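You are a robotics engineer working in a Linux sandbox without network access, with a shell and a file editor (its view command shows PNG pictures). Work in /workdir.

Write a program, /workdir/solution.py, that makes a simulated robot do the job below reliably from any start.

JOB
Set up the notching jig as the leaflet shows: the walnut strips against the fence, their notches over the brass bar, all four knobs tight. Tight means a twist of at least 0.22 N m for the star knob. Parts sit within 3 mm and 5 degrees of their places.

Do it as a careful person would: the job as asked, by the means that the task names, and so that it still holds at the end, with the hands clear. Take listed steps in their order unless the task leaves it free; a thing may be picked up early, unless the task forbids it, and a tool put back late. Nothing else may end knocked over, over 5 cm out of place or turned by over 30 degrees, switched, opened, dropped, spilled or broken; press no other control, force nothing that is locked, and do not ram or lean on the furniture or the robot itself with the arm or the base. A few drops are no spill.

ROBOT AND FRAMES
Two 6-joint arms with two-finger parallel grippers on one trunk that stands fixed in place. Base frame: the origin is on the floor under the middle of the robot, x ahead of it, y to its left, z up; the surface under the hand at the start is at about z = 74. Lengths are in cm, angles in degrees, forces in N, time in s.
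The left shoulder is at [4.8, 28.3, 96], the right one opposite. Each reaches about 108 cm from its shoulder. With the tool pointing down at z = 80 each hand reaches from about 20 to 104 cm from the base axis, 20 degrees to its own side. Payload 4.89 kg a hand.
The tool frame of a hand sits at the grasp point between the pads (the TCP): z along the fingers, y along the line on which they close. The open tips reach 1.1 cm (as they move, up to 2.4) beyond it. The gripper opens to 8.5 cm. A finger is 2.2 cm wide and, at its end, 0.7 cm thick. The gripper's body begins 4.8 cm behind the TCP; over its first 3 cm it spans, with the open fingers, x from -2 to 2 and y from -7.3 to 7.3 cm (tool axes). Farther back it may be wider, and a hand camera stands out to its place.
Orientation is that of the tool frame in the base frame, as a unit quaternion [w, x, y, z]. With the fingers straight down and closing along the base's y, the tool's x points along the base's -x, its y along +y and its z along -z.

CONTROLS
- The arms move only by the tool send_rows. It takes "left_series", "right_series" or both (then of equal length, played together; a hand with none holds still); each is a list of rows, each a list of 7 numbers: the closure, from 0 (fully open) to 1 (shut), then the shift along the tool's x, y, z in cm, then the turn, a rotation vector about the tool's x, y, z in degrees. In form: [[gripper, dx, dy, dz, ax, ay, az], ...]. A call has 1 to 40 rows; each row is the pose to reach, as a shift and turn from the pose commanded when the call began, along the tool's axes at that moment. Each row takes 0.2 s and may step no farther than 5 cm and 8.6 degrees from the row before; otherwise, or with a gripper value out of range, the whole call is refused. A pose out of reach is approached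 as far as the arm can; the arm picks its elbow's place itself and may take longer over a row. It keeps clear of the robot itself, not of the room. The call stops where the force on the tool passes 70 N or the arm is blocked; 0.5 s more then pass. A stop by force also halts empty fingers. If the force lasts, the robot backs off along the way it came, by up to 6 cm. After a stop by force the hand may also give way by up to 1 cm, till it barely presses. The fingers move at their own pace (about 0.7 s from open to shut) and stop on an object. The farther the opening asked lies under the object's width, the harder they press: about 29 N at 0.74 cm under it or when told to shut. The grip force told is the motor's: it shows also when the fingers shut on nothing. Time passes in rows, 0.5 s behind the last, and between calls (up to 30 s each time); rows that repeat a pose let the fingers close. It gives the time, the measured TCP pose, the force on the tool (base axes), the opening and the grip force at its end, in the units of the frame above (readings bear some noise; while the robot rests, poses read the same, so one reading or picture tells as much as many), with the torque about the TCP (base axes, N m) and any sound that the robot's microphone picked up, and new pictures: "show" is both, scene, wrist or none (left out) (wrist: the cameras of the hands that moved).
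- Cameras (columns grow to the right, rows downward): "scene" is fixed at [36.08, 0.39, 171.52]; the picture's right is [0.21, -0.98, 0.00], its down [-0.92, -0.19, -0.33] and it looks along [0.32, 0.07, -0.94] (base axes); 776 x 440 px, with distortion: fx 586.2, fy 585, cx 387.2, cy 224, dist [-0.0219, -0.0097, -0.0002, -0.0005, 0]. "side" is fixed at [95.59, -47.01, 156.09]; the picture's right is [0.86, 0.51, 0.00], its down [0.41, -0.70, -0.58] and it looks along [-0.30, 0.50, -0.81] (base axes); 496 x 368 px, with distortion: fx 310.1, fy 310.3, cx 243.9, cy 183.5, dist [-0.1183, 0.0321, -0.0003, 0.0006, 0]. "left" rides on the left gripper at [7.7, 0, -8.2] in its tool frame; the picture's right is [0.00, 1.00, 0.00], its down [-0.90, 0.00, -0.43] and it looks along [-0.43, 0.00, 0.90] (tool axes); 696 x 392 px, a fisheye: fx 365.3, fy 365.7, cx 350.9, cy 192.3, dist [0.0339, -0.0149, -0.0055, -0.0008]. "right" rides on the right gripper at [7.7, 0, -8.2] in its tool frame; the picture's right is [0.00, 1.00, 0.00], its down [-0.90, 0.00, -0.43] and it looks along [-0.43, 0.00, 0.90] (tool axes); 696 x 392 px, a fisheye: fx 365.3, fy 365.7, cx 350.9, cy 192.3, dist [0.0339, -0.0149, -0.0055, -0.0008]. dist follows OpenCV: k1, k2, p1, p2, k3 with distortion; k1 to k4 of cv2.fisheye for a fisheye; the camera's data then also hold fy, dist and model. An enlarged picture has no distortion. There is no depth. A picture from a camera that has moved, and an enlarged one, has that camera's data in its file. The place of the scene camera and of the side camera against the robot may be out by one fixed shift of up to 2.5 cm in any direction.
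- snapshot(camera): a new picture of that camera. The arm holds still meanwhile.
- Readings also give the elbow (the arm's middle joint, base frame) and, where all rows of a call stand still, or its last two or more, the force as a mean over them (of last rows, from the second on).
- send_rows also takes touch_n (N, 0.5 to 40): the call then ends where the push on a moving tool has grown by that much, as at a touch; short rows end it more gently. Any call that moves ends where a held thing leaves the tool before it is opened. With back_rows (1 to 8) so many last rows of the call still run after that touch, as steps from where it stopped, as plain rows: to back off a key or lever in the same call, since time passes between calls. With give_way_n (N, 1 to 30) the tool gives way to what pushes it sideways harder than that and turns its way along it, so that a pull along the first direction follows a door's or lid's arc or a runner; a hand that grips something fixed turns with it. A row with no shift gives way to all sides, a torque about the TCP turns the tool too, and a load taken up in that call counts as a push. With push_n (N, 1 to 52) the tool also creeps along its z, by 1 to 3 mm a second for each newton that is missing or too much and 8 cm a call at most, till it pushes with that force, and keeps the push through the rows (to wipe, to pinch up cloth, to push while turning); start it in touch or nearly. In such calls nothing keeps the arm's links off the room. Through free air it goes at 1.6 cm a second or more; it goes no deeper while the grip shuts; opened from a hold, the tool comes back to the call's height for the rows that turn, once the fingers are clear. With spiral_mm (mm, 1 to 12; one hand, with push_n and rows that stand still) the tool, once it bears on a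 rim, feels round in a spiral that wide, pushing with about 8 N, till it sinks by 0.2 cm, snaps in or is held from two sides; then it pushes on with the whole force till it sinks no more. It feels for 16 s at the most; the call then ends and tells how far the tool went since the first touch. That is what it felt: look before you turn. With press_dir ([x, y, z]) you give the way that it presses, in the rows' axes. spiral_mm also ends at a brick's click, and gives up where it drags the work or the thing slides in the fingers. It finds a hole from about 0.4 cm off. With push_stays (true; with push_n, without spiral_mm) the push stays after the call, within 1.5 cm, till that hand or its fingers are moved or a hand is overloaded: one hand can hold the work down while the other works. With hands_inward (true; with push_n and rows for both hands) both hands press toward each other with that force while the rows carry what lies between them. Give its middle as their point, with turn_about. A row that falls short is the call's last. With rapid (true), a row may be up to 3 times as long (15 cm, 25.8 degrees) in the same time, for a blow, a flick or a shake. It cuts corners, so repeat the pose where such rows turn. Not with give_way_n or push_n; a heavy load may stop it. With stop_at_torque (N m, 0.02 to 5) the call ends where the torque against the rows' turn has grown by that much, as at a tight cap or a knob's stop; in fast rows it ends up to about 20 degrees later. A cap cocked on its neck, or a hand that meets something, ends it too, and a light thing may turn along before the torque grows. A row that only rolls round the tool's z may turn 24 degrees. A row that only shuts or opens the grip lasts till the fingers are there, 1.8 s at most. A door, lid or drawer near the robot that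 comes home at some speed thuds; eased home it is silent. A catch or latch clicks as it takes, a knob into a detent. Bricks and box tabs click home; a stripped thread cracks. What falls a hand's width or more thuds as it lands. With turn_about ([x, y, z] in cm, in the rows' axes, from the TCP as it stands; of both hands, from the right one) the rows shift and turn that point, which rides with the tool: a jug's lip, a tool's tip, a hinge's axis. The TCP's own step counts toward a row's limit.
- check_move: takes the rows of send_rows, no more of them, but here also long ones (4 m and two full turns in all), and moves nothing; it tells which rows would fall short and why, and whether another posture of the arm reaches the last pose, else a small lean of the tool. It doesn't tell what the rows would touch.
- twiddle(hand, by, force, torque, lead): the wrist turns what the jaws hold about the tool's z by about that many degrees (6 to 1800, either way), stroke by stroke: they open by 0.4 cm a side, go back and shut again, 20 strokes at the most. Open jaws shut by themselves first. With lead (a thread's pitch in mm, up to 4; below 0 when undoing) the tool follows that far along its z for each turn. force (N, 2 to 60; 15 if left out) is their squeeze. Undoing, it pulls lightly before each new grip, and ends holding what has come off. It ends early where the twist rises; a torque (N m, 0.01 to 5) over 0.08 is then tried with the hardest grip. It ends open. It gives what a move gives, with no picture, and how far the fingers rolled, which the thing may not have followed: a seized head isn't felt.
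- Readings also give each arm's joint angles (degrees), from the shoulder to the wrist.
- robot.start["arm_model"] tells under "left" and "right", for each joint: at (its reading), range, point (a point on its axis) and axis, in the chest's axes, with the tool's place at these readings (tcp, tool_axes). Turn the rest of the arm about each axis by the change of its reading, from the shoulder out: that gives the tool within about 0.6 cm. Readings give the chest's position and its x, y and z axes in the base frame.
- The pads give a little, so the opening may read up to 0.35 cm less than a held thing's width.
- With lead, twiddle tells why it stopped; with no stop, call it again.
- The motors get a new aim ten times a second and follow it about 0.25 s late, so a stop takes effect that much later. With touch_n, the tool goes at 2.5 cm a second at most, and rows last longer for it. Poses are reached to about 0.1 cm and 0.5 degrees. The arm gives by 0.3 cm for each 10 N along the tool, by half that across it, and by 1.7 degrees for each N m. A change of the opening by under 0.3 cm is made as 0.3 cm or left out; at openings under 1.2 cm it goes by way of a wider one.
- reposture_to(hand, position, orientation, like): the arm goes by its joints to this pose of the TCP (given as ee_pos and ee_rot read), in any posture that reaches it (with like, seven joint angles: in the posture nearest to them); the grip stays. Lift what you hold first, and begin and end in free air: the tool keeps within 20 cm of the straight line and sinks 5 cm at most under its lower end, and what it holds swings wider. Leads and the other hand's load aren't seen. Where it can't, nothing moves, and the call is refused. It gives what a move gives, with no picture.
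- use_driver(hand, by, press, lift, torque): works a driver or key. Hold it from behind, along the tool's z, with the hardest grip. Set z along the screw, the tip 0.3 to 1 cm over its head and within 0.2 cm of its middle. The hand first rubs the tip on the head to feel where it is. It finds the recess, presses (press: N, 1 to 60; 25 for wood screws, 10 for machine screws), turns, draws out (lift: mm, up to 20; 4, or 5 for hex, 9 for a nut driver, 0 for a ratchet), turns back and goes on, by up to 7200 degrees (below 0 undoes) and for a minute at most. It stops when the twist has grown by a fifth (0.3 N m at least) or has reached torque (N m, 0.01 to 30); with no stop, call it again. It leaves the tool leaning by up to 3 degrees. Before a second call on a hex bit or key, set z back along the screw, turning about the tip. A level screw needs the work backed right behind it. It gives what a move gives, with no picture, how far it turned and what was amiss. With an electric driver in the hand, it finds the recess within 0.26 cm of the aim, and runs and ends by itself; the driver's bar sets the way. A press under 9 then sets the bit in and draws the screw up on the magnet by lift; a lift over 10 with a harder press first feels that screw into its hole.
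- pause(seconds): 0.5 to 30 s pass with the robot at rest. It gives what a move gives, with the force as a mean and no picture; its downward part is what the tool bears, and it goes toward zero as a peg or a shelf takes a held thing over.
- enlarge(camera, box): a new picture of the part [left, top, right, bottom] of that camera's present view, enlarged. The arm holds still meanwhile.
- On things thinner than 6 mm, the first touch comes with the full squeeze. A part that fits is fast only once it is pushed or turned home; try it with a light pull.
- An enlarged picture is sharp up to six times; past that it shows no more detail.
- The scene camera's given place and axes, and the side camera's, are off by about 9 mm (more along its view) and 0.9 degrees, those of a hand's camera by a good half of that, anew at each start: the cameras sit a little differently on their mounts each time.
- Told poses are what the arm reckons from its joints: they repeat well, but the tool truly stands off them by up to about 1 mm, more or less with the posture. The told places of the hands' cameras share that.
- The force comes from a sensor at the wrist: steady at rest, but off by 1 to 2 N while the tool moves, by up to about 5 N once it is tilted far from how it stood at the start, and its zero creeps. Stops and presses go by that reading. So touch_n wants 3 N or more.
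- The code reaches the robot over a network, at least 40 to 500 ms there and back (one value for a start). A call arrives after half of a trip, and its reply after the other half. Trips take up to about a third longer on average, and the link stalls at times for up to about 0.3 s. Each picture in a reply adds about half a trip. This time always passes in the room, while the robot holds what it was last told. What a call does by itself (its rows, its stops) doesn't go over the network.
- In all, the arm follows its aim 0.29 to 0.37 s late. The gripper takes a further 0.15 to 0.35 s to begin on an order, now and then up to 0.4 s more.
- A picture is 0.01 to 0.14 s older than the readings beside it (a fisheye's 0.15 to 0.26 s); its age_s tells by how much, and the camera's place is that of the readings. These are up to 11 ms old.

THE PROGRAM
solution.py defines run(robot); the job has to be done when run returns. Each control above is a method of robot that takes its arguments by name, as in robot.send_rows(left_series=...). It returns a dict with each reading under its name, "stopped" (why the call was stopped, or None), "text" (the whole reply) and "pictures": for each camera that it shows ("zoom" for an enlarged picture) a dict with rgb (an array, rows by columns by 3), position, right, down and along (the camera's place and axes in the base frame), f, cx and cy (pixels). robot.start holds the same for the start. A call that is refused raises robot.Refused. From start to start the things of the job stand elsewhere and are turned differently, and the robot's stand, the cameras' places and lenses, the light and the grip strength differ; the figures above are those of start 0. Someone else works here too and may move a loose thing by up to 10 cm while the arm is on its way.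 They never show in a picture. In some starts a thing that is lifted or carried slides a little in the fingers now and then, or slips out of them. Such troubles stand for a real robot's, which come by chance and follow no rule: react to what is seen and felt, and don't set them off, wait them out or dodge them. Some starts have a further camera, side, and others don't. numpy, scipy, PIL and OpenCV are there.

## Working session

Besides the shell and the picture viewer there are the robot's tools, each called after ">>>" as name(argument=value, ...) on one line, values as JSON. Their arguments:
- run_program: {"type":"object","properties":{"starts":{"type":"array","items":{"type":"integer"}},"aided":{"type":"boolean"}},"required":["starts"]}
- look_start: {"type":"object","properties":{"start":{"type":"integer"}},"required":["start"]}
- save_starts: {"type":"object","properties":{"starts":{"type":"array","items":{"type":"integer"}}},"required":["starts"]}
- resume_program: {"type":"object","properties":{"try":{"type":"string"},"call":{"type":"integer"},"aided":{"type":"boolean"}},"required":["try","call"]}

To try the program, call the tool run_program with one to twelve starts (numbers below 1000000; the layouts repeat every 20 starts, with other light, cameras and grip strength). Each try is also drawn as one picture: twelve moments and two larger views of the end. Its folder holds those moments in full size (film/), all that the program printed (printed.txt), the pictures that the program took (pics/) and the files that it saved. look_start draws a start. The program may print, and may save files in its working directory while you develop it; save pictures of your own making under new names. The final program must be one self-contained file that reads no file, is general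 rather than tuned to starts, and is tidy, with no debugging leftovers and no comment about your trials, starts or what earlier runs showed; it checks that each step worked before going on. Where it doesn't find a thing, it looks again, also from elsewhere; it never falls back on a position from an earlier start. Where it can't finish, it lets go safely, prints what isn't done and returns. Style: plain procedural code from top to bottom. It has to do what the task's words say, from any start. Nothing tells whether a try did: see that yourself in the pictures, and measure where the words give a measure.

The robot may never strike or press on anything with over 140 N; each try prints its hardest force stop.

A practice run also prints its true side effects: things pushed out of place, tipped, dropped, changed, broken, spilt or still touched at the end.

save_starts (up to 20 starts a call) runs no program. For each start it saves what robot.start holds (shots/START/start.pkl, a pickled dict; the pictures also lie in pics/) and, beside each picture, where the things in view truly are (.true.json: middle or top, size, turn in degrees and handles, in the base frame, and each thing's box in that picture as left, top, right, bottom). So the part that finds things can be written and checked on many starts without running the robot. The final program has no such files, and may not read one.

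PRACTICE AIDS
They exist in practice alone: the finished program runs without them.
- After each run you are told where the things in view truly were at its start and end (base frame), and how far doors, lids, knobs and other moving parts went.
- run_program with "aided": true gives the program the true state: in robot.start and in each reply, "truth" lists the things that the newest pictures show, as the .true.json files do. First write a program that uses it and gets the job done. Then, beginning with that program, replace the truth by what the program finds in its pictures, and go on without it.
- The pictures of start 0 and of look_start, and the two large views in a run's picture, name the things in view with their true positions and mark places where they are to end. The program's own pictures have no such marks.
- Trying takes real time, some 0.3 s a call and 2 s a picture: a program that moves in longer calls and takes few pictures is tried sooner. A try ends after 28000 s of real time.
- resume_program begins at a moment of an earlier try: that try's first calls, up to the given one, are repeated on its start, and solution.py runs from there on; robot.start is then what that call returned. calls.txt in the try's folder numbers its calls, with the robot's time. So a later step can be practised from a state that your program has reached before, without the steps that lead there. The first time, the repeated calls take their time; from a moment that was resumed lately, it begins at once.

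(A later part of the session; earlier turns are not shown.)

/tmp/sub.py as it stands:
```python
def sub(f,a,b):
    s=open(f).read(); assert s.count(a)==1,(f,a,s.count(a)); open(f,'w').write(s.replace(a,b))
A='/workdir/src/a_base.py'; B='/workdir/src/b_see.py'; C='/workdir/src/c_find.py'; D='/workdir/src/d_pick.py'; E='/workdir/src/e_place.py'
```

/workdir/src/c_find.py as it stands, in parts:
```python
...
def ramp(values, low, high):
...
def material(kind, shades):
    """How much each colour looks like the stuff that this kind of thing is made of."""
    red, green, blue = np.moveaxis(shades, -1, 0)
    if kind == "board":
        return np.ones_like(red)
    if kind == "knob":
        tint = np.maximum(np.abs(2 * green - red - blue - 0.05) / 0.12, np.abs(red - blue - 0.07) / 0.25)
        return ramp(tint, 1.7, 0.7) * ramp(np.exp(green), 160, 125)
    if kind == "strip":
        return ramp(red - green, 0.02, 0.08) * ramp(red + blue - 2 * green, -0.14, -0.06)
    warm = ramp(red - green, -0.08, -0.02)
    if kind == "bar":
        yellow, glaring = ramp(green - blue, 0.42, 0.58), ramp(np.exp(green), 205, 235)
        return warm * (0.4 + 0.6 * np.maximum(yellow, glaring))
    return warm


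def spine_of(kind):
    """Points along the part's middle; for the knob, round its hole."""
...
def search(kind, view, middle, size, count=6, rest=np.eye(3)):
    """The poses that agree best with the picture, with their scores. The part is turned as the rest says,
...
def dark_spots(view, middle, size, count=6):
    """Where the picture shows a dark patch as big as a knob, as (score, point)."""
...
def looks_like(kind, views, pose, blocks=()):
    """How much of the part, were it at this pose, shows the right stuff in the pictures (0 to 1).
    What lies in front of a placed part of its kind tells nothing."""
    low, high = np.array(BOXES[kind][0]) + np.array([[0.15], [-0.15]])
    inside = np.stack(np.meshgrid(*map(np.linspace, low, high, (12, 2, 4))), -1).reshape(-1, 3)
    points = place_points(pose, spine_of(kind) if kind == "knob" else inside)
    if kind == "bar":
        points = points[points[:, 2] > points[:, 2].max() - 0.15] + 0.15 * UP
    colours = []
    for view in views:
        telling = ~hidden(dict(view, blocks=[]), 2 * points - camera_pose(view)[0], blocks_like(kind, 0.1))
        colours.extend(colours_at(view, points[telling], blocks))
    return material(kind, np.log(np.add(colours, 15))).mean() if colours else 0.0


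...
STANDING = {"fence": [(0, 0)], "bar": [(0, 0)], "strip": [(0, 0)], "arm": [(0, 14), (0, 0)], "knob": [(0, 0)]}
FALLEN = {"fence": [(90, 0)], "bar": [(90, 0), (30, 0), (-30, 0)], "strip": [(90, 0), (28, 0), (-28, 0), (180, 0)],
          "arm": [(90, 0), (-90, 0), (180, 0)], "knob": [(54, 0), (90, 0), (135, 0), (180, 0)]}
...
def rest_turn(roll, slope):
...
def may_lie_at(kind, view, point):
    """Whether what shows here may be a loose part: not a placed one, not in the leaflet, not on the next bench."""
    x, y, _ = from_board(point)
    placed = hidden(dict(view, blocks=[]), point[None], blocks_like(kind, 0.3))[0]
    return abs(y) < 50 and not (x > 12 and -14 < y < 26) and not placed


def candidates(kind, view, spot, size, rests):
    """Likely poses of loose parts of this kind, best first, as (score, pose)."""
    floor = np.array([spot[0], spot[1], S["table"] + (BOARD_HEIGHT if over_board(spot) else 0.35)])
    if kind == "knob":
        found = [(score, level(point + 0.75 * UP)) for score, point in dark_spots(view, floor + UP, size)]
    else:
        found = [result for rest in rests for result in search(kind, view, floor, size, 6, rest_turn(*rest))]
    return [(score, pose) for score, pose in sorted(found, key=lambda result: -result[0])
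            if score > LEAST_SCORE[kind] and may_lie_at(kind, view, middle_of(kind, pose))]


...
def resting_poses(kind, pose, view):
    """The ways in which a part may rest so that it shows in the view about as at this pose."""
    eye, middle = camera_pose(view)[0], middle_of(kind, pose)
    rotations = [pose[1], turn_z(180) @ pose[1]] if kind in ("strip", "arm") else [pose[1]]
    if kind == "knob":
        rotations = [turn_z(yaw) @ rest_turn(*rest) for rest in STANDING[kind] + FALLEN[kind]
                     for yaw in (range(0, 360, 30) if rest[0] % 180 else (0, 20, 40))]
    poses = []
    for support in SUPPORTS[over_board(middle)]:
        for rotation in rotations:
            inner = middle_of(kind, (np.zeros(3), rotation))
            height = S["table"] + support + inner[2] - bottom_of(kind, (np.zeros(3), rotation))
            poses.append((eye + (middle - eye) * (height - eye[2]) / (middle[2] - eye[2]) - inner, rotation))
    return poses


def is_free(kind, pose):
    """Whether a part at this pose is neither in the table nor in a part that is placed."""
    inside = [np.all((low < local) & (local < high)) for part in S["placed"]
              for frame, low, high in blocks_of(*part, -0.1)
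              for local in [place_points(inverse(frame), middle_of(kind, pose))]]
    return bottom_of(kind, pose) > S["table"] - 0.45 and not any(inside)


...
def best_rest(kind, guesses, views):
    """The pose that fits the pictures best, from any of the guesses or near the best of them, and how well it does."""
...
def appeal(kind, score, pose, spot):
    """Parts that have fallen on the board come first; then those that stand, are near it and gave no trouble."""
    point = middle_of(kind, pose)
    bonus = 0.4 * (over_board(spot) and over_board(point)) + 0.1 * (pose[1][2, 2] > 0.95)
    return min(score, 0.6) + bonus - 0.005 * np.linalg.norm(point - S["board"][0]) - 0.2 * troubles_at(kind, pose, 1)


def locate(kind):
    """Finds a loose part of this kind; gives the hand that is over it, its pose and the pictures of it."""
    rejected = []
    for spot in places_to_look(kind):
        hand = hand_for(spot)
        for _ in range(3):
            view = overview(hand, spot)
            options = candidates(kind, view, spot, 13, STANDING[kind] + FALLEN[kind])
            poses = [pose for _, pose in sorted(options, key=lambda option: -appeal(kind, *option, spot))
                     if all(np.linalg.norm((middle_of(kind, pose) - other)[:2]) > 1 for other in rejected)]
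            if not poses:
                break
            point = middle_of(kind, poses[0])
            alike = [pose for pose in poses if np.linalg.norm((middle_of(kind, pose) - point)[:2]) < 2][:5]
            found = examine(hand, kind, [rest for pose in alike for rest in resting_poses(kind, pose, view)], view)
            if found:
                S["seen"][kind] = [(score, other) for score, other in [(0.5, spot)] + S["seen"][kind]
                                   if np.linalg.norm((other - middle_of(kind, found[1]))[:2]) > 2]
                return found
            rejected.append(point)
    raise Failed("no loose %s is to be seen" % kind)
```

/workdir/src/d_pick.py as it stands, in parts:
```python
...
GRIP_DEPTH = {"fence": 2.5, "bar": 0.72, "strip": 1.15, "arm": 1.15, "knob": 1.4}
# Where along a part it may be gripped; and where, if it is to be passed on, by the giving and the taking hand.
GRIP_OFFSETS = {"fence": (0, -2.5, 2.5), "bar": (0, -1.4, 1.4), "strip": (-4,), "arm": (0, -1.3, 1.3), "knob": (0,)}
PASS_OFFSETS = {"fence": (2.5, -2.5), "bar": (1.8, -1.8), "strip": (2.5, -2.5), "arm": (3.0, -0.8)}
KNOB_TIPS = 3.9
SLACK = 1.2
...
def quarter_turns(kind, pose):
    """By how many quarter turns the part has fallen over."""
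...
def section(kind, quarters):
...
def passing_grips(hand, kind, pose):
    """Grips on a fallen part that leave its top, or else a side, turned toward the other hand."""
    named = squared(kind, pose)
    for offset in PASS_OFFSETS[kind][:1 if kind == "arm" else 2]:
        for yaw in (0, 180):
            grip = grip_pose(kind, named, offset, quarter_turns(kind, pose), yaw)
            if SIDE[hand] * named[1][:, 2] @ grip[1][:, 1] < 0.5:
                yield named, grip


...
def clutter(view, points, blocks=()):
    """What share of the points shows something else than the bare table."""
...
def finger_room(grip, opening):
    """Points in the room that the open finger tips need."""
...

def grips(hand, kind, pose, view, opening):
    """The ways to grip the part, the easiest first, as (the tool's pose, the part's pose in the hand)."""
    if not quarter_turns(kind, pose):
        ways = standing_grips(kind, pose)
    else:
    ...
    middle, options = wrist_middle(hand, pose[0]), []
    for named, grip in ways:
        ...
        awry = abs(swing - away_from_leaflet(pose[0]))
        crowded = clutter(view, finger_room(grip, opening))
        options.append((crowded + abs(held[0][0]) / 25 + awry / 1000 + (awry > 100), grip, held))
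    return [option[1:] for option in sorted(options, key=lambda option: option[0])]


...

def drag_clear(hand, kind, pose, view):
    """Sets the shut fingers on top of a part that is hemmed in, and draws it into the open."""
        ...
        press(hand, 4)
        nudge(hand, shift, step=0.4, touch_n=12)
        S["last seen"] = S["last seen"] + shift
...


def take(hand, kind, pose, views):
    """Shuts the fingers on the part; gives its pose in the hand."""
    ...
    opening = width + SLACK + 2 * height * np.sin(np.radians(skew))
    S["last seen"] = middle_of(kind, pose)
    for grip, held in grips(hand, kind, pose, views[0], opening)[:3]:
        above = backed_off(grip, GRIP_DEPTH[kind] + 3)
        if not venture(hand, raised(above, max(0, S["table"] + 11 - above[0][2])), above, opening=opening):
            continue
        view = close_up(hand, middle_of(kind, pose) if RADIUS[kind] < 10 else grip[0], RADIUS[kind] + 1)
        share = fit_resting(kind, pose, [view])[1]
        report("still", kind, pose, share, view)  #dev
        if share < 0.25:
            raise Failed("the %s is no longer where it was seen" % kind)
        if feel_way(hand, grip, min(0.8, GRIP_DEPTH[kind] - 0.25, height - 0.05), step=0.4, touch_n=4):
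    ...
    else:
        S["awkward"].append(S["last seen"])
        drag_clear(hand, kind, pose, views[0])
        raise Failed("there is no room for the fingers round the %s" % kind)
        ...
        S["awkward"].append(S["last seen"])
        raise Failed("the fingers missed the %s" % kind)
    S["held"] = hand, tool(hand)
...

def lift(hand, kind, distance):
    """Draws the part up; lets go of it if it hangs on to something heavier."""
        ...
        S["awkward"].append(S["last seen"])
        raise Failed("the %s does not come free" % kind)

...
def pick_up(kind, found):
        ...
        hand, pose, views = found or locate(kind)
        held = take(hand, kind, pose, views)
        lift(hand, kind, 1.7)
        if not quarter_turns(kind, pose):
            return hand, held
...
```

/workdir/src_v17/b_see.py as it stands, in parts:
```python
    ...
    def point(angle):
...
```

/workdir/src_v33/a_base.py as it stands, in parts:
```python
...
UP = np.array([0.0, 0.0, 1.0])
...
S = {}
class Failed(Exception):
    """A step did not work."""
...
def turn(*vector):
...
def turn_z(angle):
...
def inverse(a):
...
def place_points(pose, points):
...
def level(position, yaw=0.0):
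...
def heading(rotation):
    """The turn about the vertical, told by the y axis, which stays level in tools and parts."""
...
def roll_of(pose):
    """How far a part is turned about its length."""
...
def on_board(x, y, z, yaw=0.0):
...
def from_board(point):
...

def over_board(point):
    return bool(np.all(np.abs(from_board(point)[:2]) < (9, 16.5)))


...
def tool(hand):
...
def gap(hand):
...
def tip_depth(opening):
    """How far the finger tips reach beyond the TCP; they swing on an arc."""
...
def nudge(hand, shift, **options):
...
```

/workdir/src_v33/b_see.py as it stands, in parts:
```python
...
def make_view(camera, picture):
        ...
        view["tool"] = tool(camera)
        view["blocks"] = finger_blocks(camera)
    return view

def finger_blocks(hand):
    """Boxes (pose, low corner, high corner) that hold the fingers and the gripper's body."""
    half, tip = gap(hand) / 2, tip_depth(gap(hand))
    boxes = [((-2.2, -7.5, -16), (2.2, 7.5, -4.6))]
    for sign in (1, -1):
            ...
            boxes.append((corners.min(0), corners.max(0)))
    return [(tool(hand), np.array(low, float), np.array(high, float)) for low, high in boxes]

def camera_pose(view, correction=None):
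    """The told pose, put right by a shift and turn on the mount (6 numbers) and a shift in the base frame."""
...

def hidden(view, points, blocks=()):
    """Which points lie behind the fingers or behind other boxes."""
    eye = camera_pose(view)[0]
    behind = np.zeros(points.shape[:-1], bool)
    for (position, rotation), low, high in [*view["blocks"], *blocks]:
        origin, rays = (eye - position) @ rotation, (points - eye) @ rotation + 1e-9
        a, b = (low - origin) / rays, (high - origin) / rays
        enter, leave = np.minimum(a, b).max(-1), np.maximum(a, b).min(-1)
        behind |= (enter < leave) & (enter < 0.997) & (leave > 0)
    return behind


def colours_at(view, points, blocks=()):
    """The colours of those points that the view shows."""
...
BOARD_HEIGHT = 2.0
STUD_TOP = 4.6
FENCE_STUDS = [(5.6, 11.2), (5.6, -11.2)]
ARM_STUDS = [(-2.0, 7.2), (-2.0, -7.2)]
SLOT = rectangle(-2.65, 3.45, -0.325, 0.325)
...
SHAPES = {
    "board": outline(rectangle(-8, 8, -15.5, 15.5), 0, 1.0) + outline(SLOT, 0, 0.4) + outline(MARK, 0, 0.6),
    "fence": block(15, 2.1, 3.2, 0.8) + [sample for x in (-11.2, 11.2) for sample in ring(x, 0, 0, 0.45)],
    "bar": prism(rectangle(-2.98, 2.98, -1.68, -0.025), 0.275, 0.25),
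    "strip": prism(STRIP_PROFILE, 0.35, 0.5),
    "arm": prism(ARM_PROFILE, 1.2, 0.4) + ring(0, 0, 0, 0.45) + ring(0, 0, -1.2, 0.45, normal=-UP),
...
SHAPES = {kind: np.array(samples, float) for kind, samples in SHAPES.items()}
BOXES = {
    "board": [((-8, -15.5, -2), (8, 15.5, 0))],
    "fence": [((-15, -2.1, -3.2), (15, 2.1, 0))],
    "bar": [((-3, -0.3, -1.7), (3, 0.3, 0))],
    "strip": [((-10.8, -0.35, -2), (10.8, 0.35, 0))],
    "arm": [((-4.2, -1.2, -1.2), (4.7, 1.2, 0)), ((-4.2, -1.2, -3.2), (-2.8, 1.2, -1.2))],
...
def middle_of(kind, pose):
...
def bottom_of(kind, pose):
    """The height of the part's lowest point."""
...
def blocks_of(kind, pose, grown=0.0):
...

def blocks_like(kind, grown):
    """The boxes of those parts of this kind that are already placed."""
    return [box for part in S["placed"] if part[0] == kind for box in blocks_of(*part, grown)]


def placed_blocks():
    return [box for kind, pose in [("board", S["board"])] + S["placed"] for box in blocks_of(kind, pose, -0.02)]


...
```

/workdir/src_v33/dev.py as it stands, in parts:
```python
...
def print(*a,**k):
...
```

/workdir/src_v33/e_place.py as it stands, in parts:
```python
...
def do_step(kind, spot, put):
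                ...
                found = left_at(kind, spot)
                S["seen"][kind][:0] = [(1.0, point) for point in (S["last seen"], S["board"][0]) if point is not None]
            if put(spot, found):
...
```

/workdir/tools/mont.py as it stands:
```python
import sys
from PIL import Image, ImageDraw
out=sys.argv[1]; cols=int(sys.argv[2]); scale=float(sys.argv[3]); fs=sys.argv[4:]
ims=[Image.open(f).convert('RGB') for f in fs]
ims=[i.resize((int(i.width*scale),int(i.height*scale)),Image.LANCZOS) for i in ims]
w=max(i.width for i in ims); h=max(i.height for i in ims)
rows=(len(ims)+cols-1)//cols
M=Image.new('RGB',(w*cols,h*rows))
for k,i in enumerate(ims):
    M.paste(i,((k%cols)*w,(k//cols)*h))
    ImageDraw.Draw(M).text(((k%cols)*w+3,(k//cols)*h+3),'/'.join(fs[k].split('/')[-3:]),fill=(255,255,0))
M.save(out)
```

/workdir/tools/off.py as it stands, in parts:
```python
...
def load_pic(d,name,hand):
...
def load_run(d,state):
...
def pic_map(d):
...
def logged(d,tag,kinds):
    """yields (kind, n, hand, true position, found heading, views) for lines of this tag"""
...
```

View /tmp/m.png

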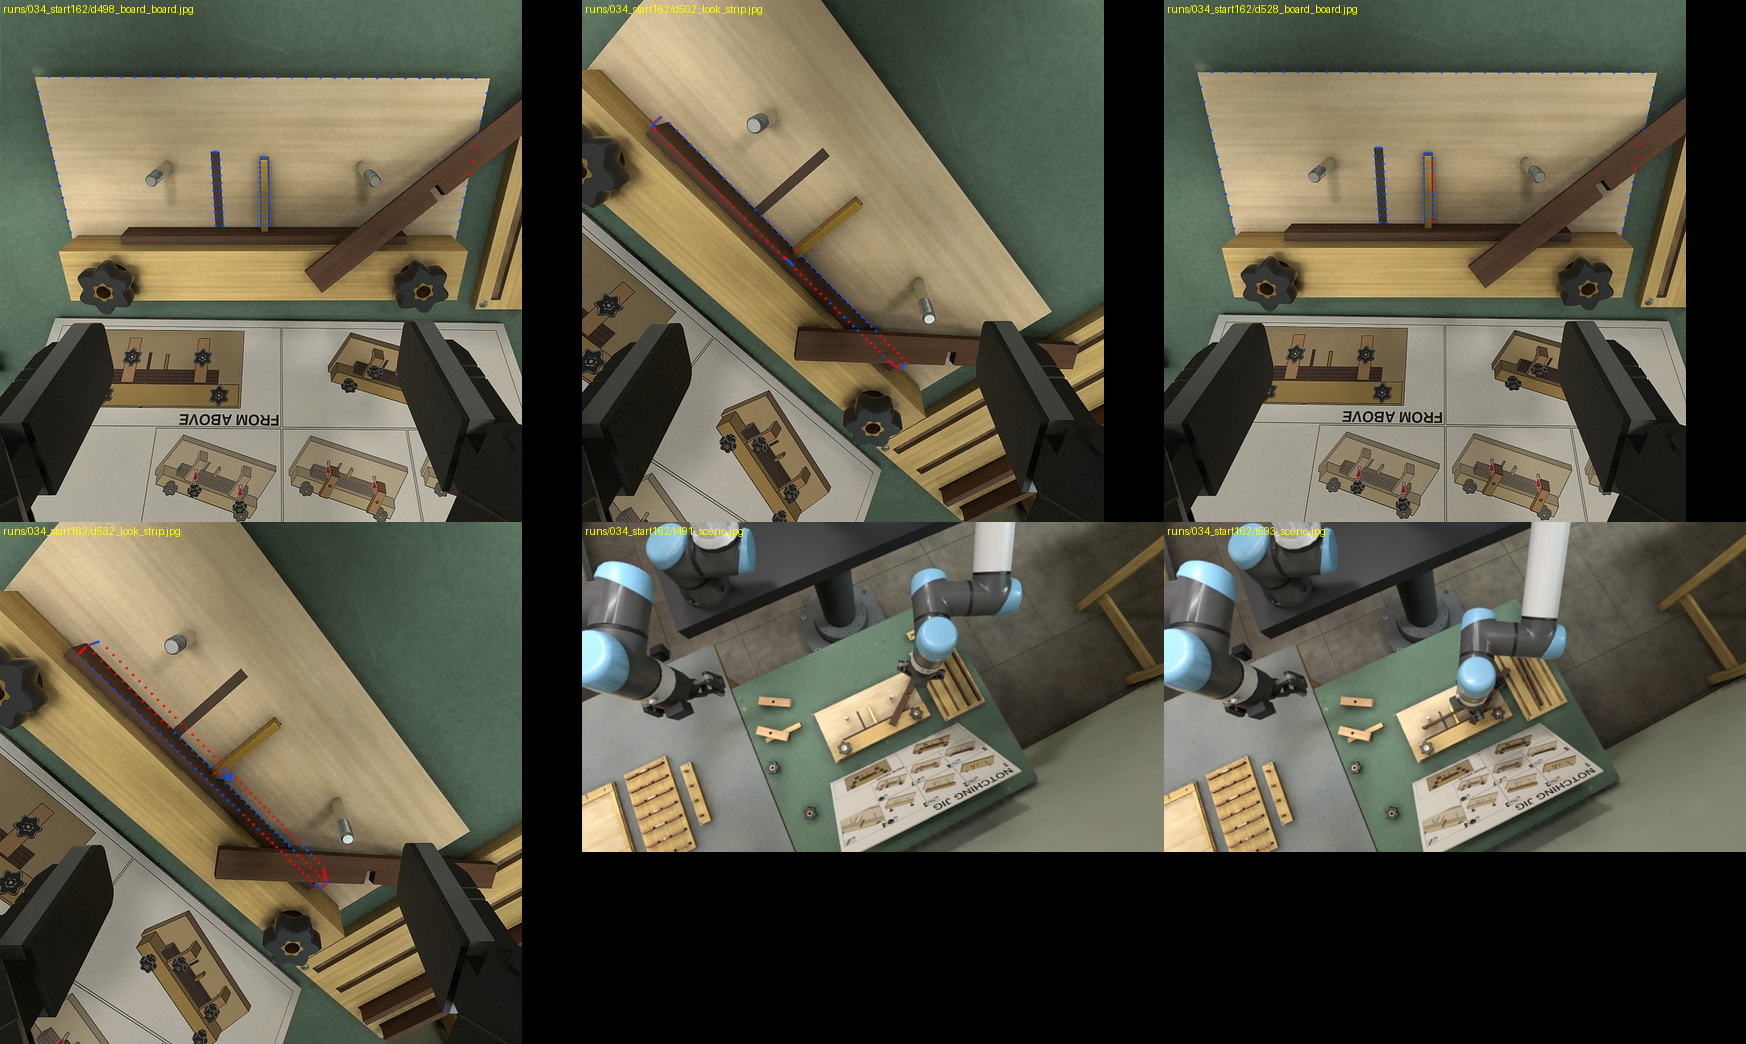

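```bash
cd /workdir && cat > /tmp/s1.py <<'EOF'
import sys
sys.path.insert(0,'/workdir/tools')
from off import *
d='/workdir/runs/034_start162'; load_run(d,'state5'); pm=pic_map(d)
print([k for k in pm if 495<k<570])
for l in open(d+'/log.txt'):
    if re.match(r'  #(533|534|535|559|560|561) ',l): print(l[:90])
for n,hand in ((535,'left'),(561,'left'),(528,'right')):
    if n not in pm: continue
    v=load_pic(d,pm[n],hand)
    for sp in (np.array([64.4,2,75.]),S['board'][0]):
        c=candidates('strip',v,sp,13,STANDING['strip']+FALLEN['strip'])
        print(n,sp,[(round(s,2),middle_of('strip',p)[:2].round(1).tolist(),round(heading(p[1])),round(roll_of(p))) for s,p in c[:8]])
EOF
python3 /tmp/s1.py
```

```text
[498, 500, 502, 509, 511, 513, 521, 523, 525, 528, 530, 532, 535, 537, 539, 541, 547, 548, 554, 556, 558, 561, 563, 565, 567]
  #533 1289.4 send r  p[ 50.08 -46.04 104.15] y0.0 l0.2 F[ 0.5  0.1 -0.3] T[-0.01, 0.08, 0
  #534 1292.9 send l  p[62.66  3.33 97.06] y-0.1 l10.0 F[1.4 0.9 0.4] T[-0.14, 0.23, 0.05]
  #559 1344.6 send r  p[ 50.08 -46.06 104.11] y0.2 l0.3 F[1.3 0.7 0.6] T[-0.1, 0.2, 0.01] 
  #560 1347.7 send l  p[62.    9.11 97.2 ] y0.1 l9.9 F[1.3 0.5 0.5] T[-0.09, 0.19, 0.03] g
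535 [64.4  2.  75. ] [(0.61, [63.8, 14.9], 179, -28), (0.6, [64.5, 14.4], 0, 0), (0.59, [64.6, 14.9], 0, 28), (0.39, [64.6, 14.4], -180, 180), (0.32, [62.9, 8.0], 0, 0), (0.3, [64.5, 11.2], 0, 0)]
535 [ 65.26 -12.21  76.07] [(0.28, [67.7, -11.8], -89, 180)]
561 [64.4  2.  75. ] [(0.46, [62.9, 13.0], 177, 28), (0.44, [62.8, 13.5], 177, 0), (0.4, [63.6, 11.7], 0, 0), (0.38, [63.6, 8.4], 0, 0), (0.37, [63.7, 13.0], 178, -28)]
561 [ 65.26 -12.21  76.07] [(0.29, [67.7, -11.5], -89, 180)]
528 [64.4  2.  75. ] []
528 [ 65.26 -12.21  76.07] []
```

```bash
cd /workdir && d=runs/034_start161; python3 tools/mont.py /tmp/m.png 3 0.7 $d/d424_look_strip.jpg $(ls $d/d42[5-9]_still* $d/d43*_still* | head -2) $d/d457_look_strip.jpg $d/d490_look_strip.jpg $d/d523_look_strip.jpg 2>&1 | tail -1; sed -n '/^look #424/,/^Trouble/p' $d/log.txt | cut -c1-150 | head -30
```

```text
look #424 strip [64.34 15.38 76.69] y11.76 t[ 65.41 -73.18] q=0.87  [ 0.99 90.18] ERR[-0.96 -0.22 -1.11] -87
  #425 1073.9 send l {'touch_n': 8} p[65.66 13.42 82.87] y-81.3 l3.1 F[-0.5  0.1  0.4] T[-0.04, -0.07, 0.02] g3.2/0.0 
still #426 strip [64.34 15.38 76.69] y11.76 t[ 65.41 -73.18] q=0.99   ERR[-0.96 -0.22 -1.11] -87
  #427 1076.9 send l {'touch_n': 4} p[65.75 13.24 79.78] y-81.2 l2.9 F[-0.8  0.3  1.2] T[-0.06, -0.05, 0.01] g3.2/0.0 stopped in row 11 (left hand): T
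  #428 1078.0 send l {'touch_n': 4} p[65.71 13.25 79.78] y-81.3 l3.5 F[-0.4  0.4  1.5] T[-0.02, -0.06, 0.0] g3.2/0.2 stopped in row 3 (left hand): TOU
  #429 1079.1 send l  p[65.61 13.44 82.85] y-81.8 l3.6 F[-0.1  0.   0.2] T[-0.02, 0.0, -0.02] g3.2/0.0 
  #430 1083.4 send l {'touch_n': 8} p[64.91 18.3  82.58] y-81.3 l3.1 F[-0.1 -0.1  0.6] T[-0.01, -0.01, 0.03] g3.2/0.1 
still #431 strip [64.34 15.38 76.69] y11.76 t[ 65.41 -73.18] q=0.98   ERR[-0.96 -0.22 -1.11] -87
  #432 1086.4 send l {'touch_n': 4} p[65.   18.15 79.41] y-81.3 l3.1 F[-1.6  0.4  1.8] T[-0.07, -0.14, 0.03] g3.2/0.1 stopped in row 11 (left hand): T
  #433 1087.6 send l {'touch_n': 4} p[64.97 18.15 79.42] y-81.3 l3.2 F[-1.   0.2  1.7] T[-0.06, -0.07, 0.01] g3.2/0.1 stopped in row 3 (left hand): TO
  #434 1088.7 send l  p[64.83 18.35 82.53] y-81.3 l3.1 F[ 0.  -0.3 -0.1] T[0.0, 0.01, 0.0] g3.2/0.0 
  #435 1090.6 send l  p[65.39 15.55 83.09] y-81.6 l0.5 F[-0.3  0.4  0. ] T[-0.08, 0.0, 0.01] g0.0/18.1 
  #436 1093.5 send l {'touch_n': 3} p[65.34 15.5  79.6 ] y-81.6 l0.2 F[-0.1 -0.1  0.7] T[-0.03, -0.07, 0.04] g0.0/18.2 stopped in row 11 (left hand): 
  #437 1094.9 send l {'push_n': 4} p[65.34 15.5  79.59] y-81.6 l0.2 F[-1.4  0.4  4.6] T[-0.05, -0.06, 0.04] g0.0/18.3 
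  #438 1097.1 send l {'touch_n': 12} p[64.32 14.01 79.66] y-81.6 l0.4 F[-1.  -1.2  2.4] T[-0.05, -0.01, 0.0] g0.0/18.1 stopped in row 8 (left hand): T
  #439 1098.3 send l  p[64.36 14.08 84.39] y-81.2 l0.2 F[-0.2  0.1 -0.1] T[-0.05, -0.02, 0.02] g0.0/18.0 
Trouble: there is no room for the fingers round the strip.
```

View /tmp/m.png

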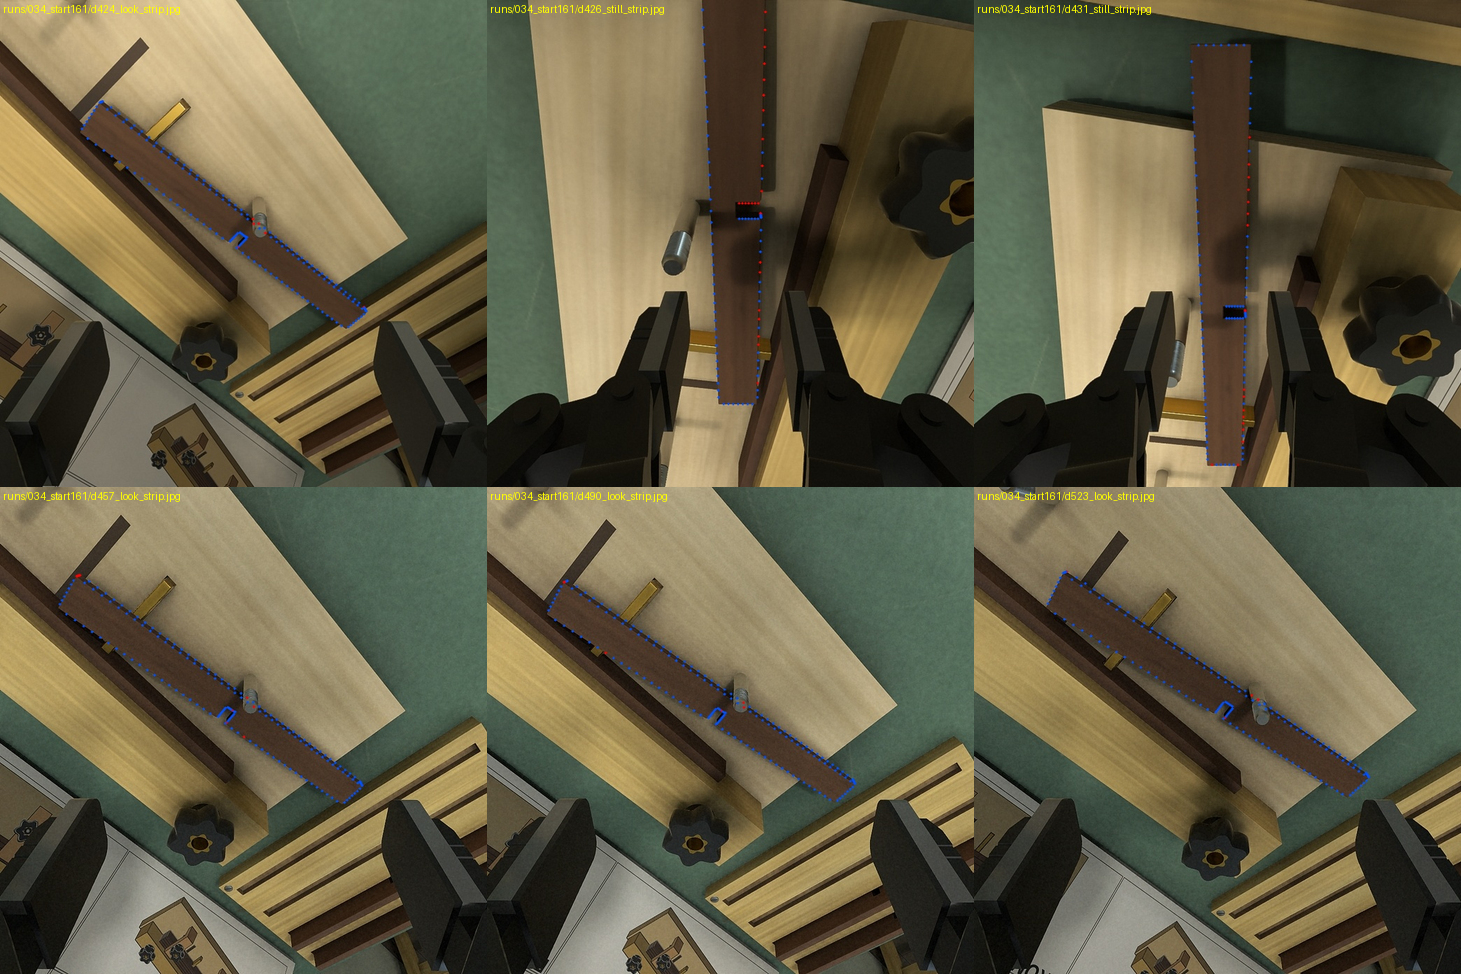

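```bash
cd /workdir && cat > /tmp/c1.py <<'EOF'
import sys
sys.path.insert(0,'/workdir/tools')
from off import *
import collections
R=collections.defaultdict(list)
for d in sorted(glob.glob('/workdir/runs/02[67]_start*')):
    if not os.path.exists(d+'/state0.pkl'): continue
    got=collections.Counter()
    try:
      for kind,n,hand,p,y,views,l in logged(d,'look',('arm','fence','strip')):
        q=float(re.search(r'q=([\d.]+)',l).group(1))
        if q<0.8 or got[kind]>=2: continue
        got[kind]+=1
        t=np.array(re.search(r't\[([^\]]*)\]',l).group(1).split(),float); pp=np.array(re.search(r'\[([^\]]*)\]',l).group(1).split(),float)
        pose=(pp,turn_z(y)@turn(t[0],t[1],0))
        low, high = np.array(BOXES[kind][0]) + np.array([[0.15], [-0.15]])
        ins = np.stack(np.meshgrid(*map(np.linspace, low, high, (12, 2, 4))), -1).reshape(-1, 3)
        c=np.log(np.vstack([colours_at(v,place_points(pose,ins)) for v in views])+15)
        r,g,b=c.T
        R[kind].append([*np.percentile(r+b-2*g,[15,50,85]),*np.percentile(g-b,[15,50,85]),*np.percentile(np.exp(g),[15,50,85]),material('strip',c).mean()])
    except Exception as e: print(d,e)
for k,v in R.items():
    v=np.array(v); print(k,len(v)); print(' min',v.min(0)); print(' med',np.median(v,0)); print(' max',v.max(0))
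EOF
python3 /tmp/c1.py
```

```text
fence 4
 min [ -0.33  -0.29  -0.27   0.35   0.42   0.45  82.83 151.95 182.69   0.  ]
 med [ -0.32  -0.28  -0.26   0.4    0.43   0.48 113.22 178.63 207.27   0.  ]
 max [ -0.31  -0.27  -0.24   0.4    0.45   0.48 115.37 193.86 234.12   0.  ]
strip 8
 min [-0.06  0.    0.03  0.21  0.23  0.29 40.72 72.01 95.22  0.92]
 med [ -0.04   0.02   0.04   0.21   0.25   0.31  43.29  76.08 108.03   0.95]
 max [ -0.03   0.02   0.05   0.24   0.27   0.34  48.54  86.69 122.99   0.99]
arm 6
 min [ -0.18  -0.14  -0.12   0.23   0.3    0.32 106.81 136.53 168.77   0.11]
 med [ -0.16  -0.13  -0.11   0.27   0.32   0.36 111.05 158.02 213.75   0.17]
 max [ -0.12  -0.11  -0.09   0.31   0.34   0.38 134.76 177.59 225.74   0.39]
```

```bash
cd /workdir && cat > /tmp/e3.py <<'EOF'
import sys; sys.path.insert(0,'/tmp')
from sub import *
sub(A,'''def over_board(point):
    return bool(np.all(np.abs(from_board(point)[:2]) < (9, 16.5)))
''','''def over_board(points, margin=1.0):
    return np.all(np.abs(from_board(points)[..., :2]) < np.add((8, 15.5), margin), axis=-1)
''')
sub(B,'view["blocks"] = finger_blocks(camera)','view["blocks"] = finger_blocks(tool(camera), gap(camera))')
sub(B,'''def finger_blocks(hand):
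    """Boxes (pose, low corner, high corner) that hold the fingers and the gripper's body."""
    half, tip = gap(hand) / 2, tip_depth(gap(hand))
''','''def finger_blocks(pose, opening):
    """Boxes (pose, low corner, high corner) that hold the fingers and the gripper's body."""
    half, tip = opening / 2, tip_depth(opening)
''')
sub(B,'return [(tool(hand), np.array(low, float)','return [(pose, np.array(low, float)')
sub(E,'finger_blocks(hand)','finger_blocks(tool(hand), gap(hand))')
sub(B,'''def hidden(view, points, blocks=()):
    """Which points lie behind the fingers or behind other boxes."""
    eye = camera_pose(view)[0]
    behind = np.zeros(points.shape[:-1], bool)
    for (position, rotation), low, high in [*view["blocks"], *blocks]:
        origin, rays = (eye - position) @ rotation, (points - eye) @ rotation + 1e-9
        a, b = (low - origin) / rays, (high - origin) / rays
        enter, leave = np.minimum(a, b).max(-1), np.maximum(a, b).min(-1)
        behind |= (enter < leave) & (enter < 0.997) & (leave > 0)
    return behind
''','''def inside(points, blocks):
    """Which points lie in one of the boxes."""
    found = np.zeros(points.shape[:-1], bool)
    for pose, low, high in blocks:
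        local = place_points(inverse(pose), points)
        found |= np.all((low < local) & (local < high), axis=-1)
    return found


def behind(view, points, blocks):
    """Which points lie behind one of the boxes."""
    eye = camera_pose(view)[0]
    found = np.zeros(points.shape[:-1], bool)
    for (position, rotation), low, high in blocks:
        origin, rays = (eye - position) @ rotation, (points - eye) @ rotation + 1e-9
        a, b = (low - origin) / rays, (high - origin) / rays
        enter, leave = np.minimum(a, b).max(-1), np.maximum(a, b).min(-1)
        found |= (enter < leave) & (enter < 0.997) & (leave > 0)
    return found


def hidden(view, points, blocks=()):
    """Which points lie behind the fingers or behind other boxes."""
    return behind(view, points, [*view["blocks"], *blocks])
''')
sub(B,'''def blocks_like(kind, grown):
    """The boxes of those parts of this kind that are already placed."""
    return [box for part in S["placed"] if part[0] == kind for box in blocks_of(*part, grown)]


def placed_blocks():
    return [box for kind, pose in [("board", S["board"])] + S["placed"] for box in blocks_of(kind, pose, -0.02)]
''','''def grid_in(low, high, counts):
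    return np.stack(np.meshgrid(*map(np.linspace, low, high, counts)), -1).reshape(-1, 3)


def blocks_like(kinds, grown):
    """The boxes of those parts of these kinds that are already placed."""
    return [box for part in S["placed"] if part[0] in kinds for box in blocks_of(*part, grown)]


def placed_blocks():
    return blocks_of("board", S["board"], -0.02) + blocks_like(BOXES, -0.02)


def stud_blocks():
    return [(on_board(*stud, 0), np.array([-0.4, -0.4, 0]), np.array([0.4, 0.4, STUD_TOP]))
            for stud in FENCE_STUDS + ARM_STUDS]
''')
sub(C,'''        return warm * (0.4 + 0.6 * np.maximum(yellow, glaring))
    return warm
''','''        return warm * (0.4 + 0.6 * np.maximum(yellow, glaring))
    walnut = ramp(red + blue - 2 * green, -0.09, -0.03) * ramp(np.exp(green), 150, 110)
    return warm * (1 - walnut)
''')
sub(C,'''    inside = np.stack(np.meshgrid(*map(np.linspace, low, high, (12, 2, 4))), -1).reshape(-1, 3)
    points = place_points(pose, spine_of(kind) if kind == "knob" else inside)
''','''    points = place_points(pose, spine_of(kind) if kind == "knob" else grid_in(low, high, (12, 2, 4)))
''')
sub(C,'~hidden(dict(view, blocks=[]), 2 * points - camera_pose(view)[0], blocks_like(kind, 0.1))','~behind(view, 2 * points - camera_pose(view)[0], blocks_like([kind], 0.1))')
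sub(C,'''    placed = hidden(dict(view, blocks=[]), point[None], blocks_like(kind, 0.3))[0]
    return abs(y) < 50 and not (x > 12 and -14 < y < 26) and not placed
''','''    return abs(y) < 50 and not (x > 12 and -14 < y < 26) and not behind(view, point, blocks_like([kind], 0.3))
''')
sub(C,'''    floor = np.array([spot[0], spot[1], S["table"] + (BOARD_HEIGHT if over_board(spot) else 0.35)])
    if kind == "knob":
        found = [(score, level(point + 0.75 * UP)) for score, point in dark_spots(view, floor + UP, size)]
    else:
        found = [result for rest in rests for result in search(kind, view, floor, size, 6, rest_turn(*rest))]
''','''    floors = [np.append(spot[:2], S["table"] + height) for height in ((2.0, 4.0) if over_board(spot) else (0.35,))]
    if kind == "knob":
        found = [(score, level(point + 0.75 * UP)) for score, point in dark_spots(view, floors[0] + UP, size)]
    else:
        found = [result for rest in rests for floor in floors
                 for result in search(kind, view, floor, size, 6, rest_turn(*rest))]
''')
sub(C,'SUPPORTS[over_board(middle)]','SUPPORTS[bool(over_board(middle, 3))]')
sub(C,'''    """Whether a part at this pose is neither in the table nor in a part that is placed."""
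    inside = [np.all((low < local) & (local < high)) for part in S["placed"]
              for frame, low, high in blocks_of(*part, -0.1)
              for local in [place_points(inverse(frame), middle_of(kind, pose))]]
    return bottom_of(kind, pose) > S["table"] - 0.45 and not any(inside)
''','''    """Whether a part at this pose is neither in the table, nor in the board, nor in a part that is placed."""
    points = place_points(pose, SHAPES[kind][:, 0])
    floor = S["table"] + over_board(points, -0.5) * (BOARD_HEIGHT - SLOT_DEPTH * (kind == "bar"))
    in_others = inside(place_points(pose, spine_of(kind)), blocks_like(BOXES, -0.1))
    return np.all(points[:, 2] > floor - 0.45) and in_others.mean() < 0.15
''')
sub(B,'STUD_TOP = 4.6\n','STUD_TOP = 4.6\nSLOT_DEPTH = 0.9\n')
sub(C,'''    bonus = 0.4 * (over_board(spot) and over_board(point)) + 0.1''','''    bonus = 0.4 * (over_board(spot) and over_board(point, 2)) + 0.1''')
sub(C,'''            options = candidates(kind, view, spot, 13, STANDING''','''            options = candidates(kind, view, spot, 17 if over_board(spot) else 13, STANDING''')
sub(C,'''                                   if np.linalg.norm((other - middle_of(kind, found[1]))[:2]) > 2]
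''','''                                   if np.linalg.norm((other - middle_of(kind, found[1]))[:2]) > 2
                                   and not over_board(other)]
''')
sub(E,'for point in (S["last seen"], S["board"][0]) if','for point in (S["board"][0], S["last seen"]) if')
# picking
sub(D,'''# Where along a part it may be gripped; and where, if it is to be passed on, by the giving and the taking hand.
''','''# Where along a part it may be gripped; and where if it is to be passed on: the other hand takes one of the first two.
''')
sub(D,'"strip": (2.5, -2.5), "arm"','"strip": (2.5, -2.5, 7.5, -7.5), "arm"')
sub(D,'PASS_OFFSETS[kind][:1 if kind == "arm" else 2]','PASS_OFFSETS[kind][:1 if kind == "arm" else None]')
sub(D,'''def grips(hand, kind, pose, view, opening):''','''def meets_jig(grip, opening):
    """Whether the open fingers, at this grip, would be in a stud or in a part that is placed."""
    points = np.vstack([place_points(pose, grid_in(low, high, (6, 4, 10)))
                        for pose, low, high in finger_blocks(grip, opening)[1:]])
    return inside(points, blocks_like(BOXES, 0) + stud_blocks()).any()


def grips(hand, kind, pose, view, opening):''')
sub(D,'''        crowded = clutter(view, finger_room(grip, opening))
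''','''        crowded = clutter(view, finger_room(grip, opening)) + 2 * meets_jig(grip, opening)
''')
sub(D,'nudge(hand, shift, step=0.4, touch_n=12)','nudge(hand, shift, step=0.4, touch_n=7)')
sub(D,'''    S["last seen"] = middle_of(kind, pose)
    for grip, held in grips''','''    for grip, held in grips''')
sub(D,'''        if share < 0.25:
''','''        if share < 0.25 and not behind(view, middle_of(kind, pose), placed_blocks()):
''')
sub(D,'''        S["awkward"].append(S["last seen"])
        drag_clear''','''        drag_clear''')
sub(D,'''        S["awkward"].append(S["last seen"])
        raise Failed("the fingers missed''','''        raise Failed("the fingers missed''')
sub(D,'''        S["awkward"].append(S["last seen"])
        raise Failed("the %s does not come''','''        raise Failed("the %s does not come''')
sub(D,'''        held = take(hand, kind, pose, views)
        lift(hand, kind, 1.7)
''','''        S["last seen"] = middle_of(kind, pose)
        S["awkward"].append(S["last seen"])
        held = take(hand, kind, pose, views)
        lift(hand, kind, 1.7)
        S["awkward"].pop()
''')
EOF
python3 /tmp/e3.py && cat > /tmp/s2.py <<'EOF'
import sys
sys.path.insert(0,'/workdir/tools')
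from off import *
def run_case(d,st,kind,ns,hand,placed=None,board=None):
    d='/workdir/runs/'+d; load_run(d,st); pm=pic_map(d)
    views=[load_pic(d,pm[k],hand) for k in ns]; spot=S['board'][0]; t=time.time()
    op=candidates(kind,views[0],spot,17,STANDING[kind]+FALLEN[kind]); op.sort(key=lambda o:-appeal(kind,*o,spot))
    print(d[-12:],kind,ns,[(round(s,2),middle_of(kind,p)[:2].round(1).tolist(),round(roll_of(p))) for s,p in op[:6]],round(time.time()-t,1))
    if not op: return
    poses=[p for _,p in op]; point=middle_of(kind,poses[0])
    alike = [pose for pose in poses if np.linalg.norm((middle_of(kind, pose) - point)[:2]) < 2][:5]
    pose,q=best_rest(kind,[r for o in alike for r in resting_poses(kind,o,views[0])],views)
    print('   ->',middle_of(kind,pose),round(roll_of(pose)),'slope',round(np.degrees(np.arcsin(pose[1][2,0]))),round(q,2),round(time.time()-t,1))
    if q>0.55:
        S['now']=dict(S['now']); w=section(kind,quarter_turns(kind,pose))[0]+SLACK
        print('   grips',[(h[0][0].round(1),bool(meets_jig(g,w))) for g,h in grips('left',kind,pose,views[0],w)])
def back(d,n):
    pm=pic_map('/workdir/runs/'+d); return [k for k in pm if k<=n][-3:]
if __name__=='__main__':
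    run_case('034_start162','state5','strip',(498,500,502),'right')
    run_case('034_start161','state5','strip',back('034_start161',424),'left')
    for n in (606,626,646,714,774): run_case('034_start160','state9','arm',back('034_start160',n),'right')
EOF
python3 /tmp/s2.py
```

```text
034_start162 strip (498, 500, 502) [(0.37, [67.0, -14.9], 0), (0.38, [67.5, -14.9], -28), (0.36, [67.4, -11.4], 28), (0.32, [67.5, -15.5], 90)] 7.0
   -> [ 67.54 -14.75  77.66] -1 slope 1 0.36 8.7
034_start161 strip [420, 422, 424] [(0.48, [64.4, 15.3], 0), (0.54, [64.1, 15.4], -28), (0.43, [67.9, 7.5], 28), (0.34, [63.8, 16.3], 0), (0.43, [63.5, 16.7], -28), (0.41, [65.3, 15.3], 28)] 6.8
   -> [65.22 15.34 77.16] 90 slope 0 0.67 9.0
   grips [(np.float64(7.5), False), (np.float64(-2.5), True), (np.float64(-7.5), True), (np.float64(2.5), True)]
034_start160 arm [602, 604, 606] [(0.53, [67.4, 9.4], 0), (0.52, [67.4, 9.5], 0), (0.46, [67.0, 3.9], 90), (0.42, [67.1, 4.0], -90), (0.45, [66.7, -9.9], -90)] 3.5
   -> [67.82  9.69 79.1 ] -1 slope 0 0.35 5.2
034_start160 arm [622, 624, 626] [(0.45, [67.4, 9.8], 0), (0.45, [67.4, 9.7], 0), (0.5, [66.7, -9.5], -90), (0.45, [67.0, 4.4], 90)] 3.4
   -> [68.39  9.85 80.23] 4 slope -27 0.39 5.0
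034_start160 arm [642, 644, 646] [(0.48, [67.4, 9.7], 0), (0.47, [67.4, 9.5], 0), (0.49, [66.7, -9.6], -90), (0.44, [67.0, 4.1], 90), (0.42, [69.3, -5.1], -90)] 3.4
   -> [67.4   9.99 79.17] 0 slope 0 0.46 5.0
034_start160 arm [710, 712, 714] [(0.59, [67.2, 9.7], 0), (0.52, [67.0, 9.4], 0), (0.51, [68.3, 4.5], 90), (0.5, [68.3, 4.0], -90), (0.43, [66.9, 4.6], 90), (0.42, [66.9, 4.0], -90)] 3.4
   -> [68.19  8.07 77.78] 89 slope 0 0.32 5.2
034_start160 arm [770, 772, 774] [(0.46, [67.5, 4.4], 0), (0.45, [68.6, 4.6], 0), (0.45, [67.4, 9.8], 0), (0.43, [67.6, 9.7], 0), (0.48, [68.5, 3.9], -90), (0.48, [67.0, 4.4], 90)] 3.4
   -> [67.64  4.33 79.74] -1 slope -14 0.51 5.6
```

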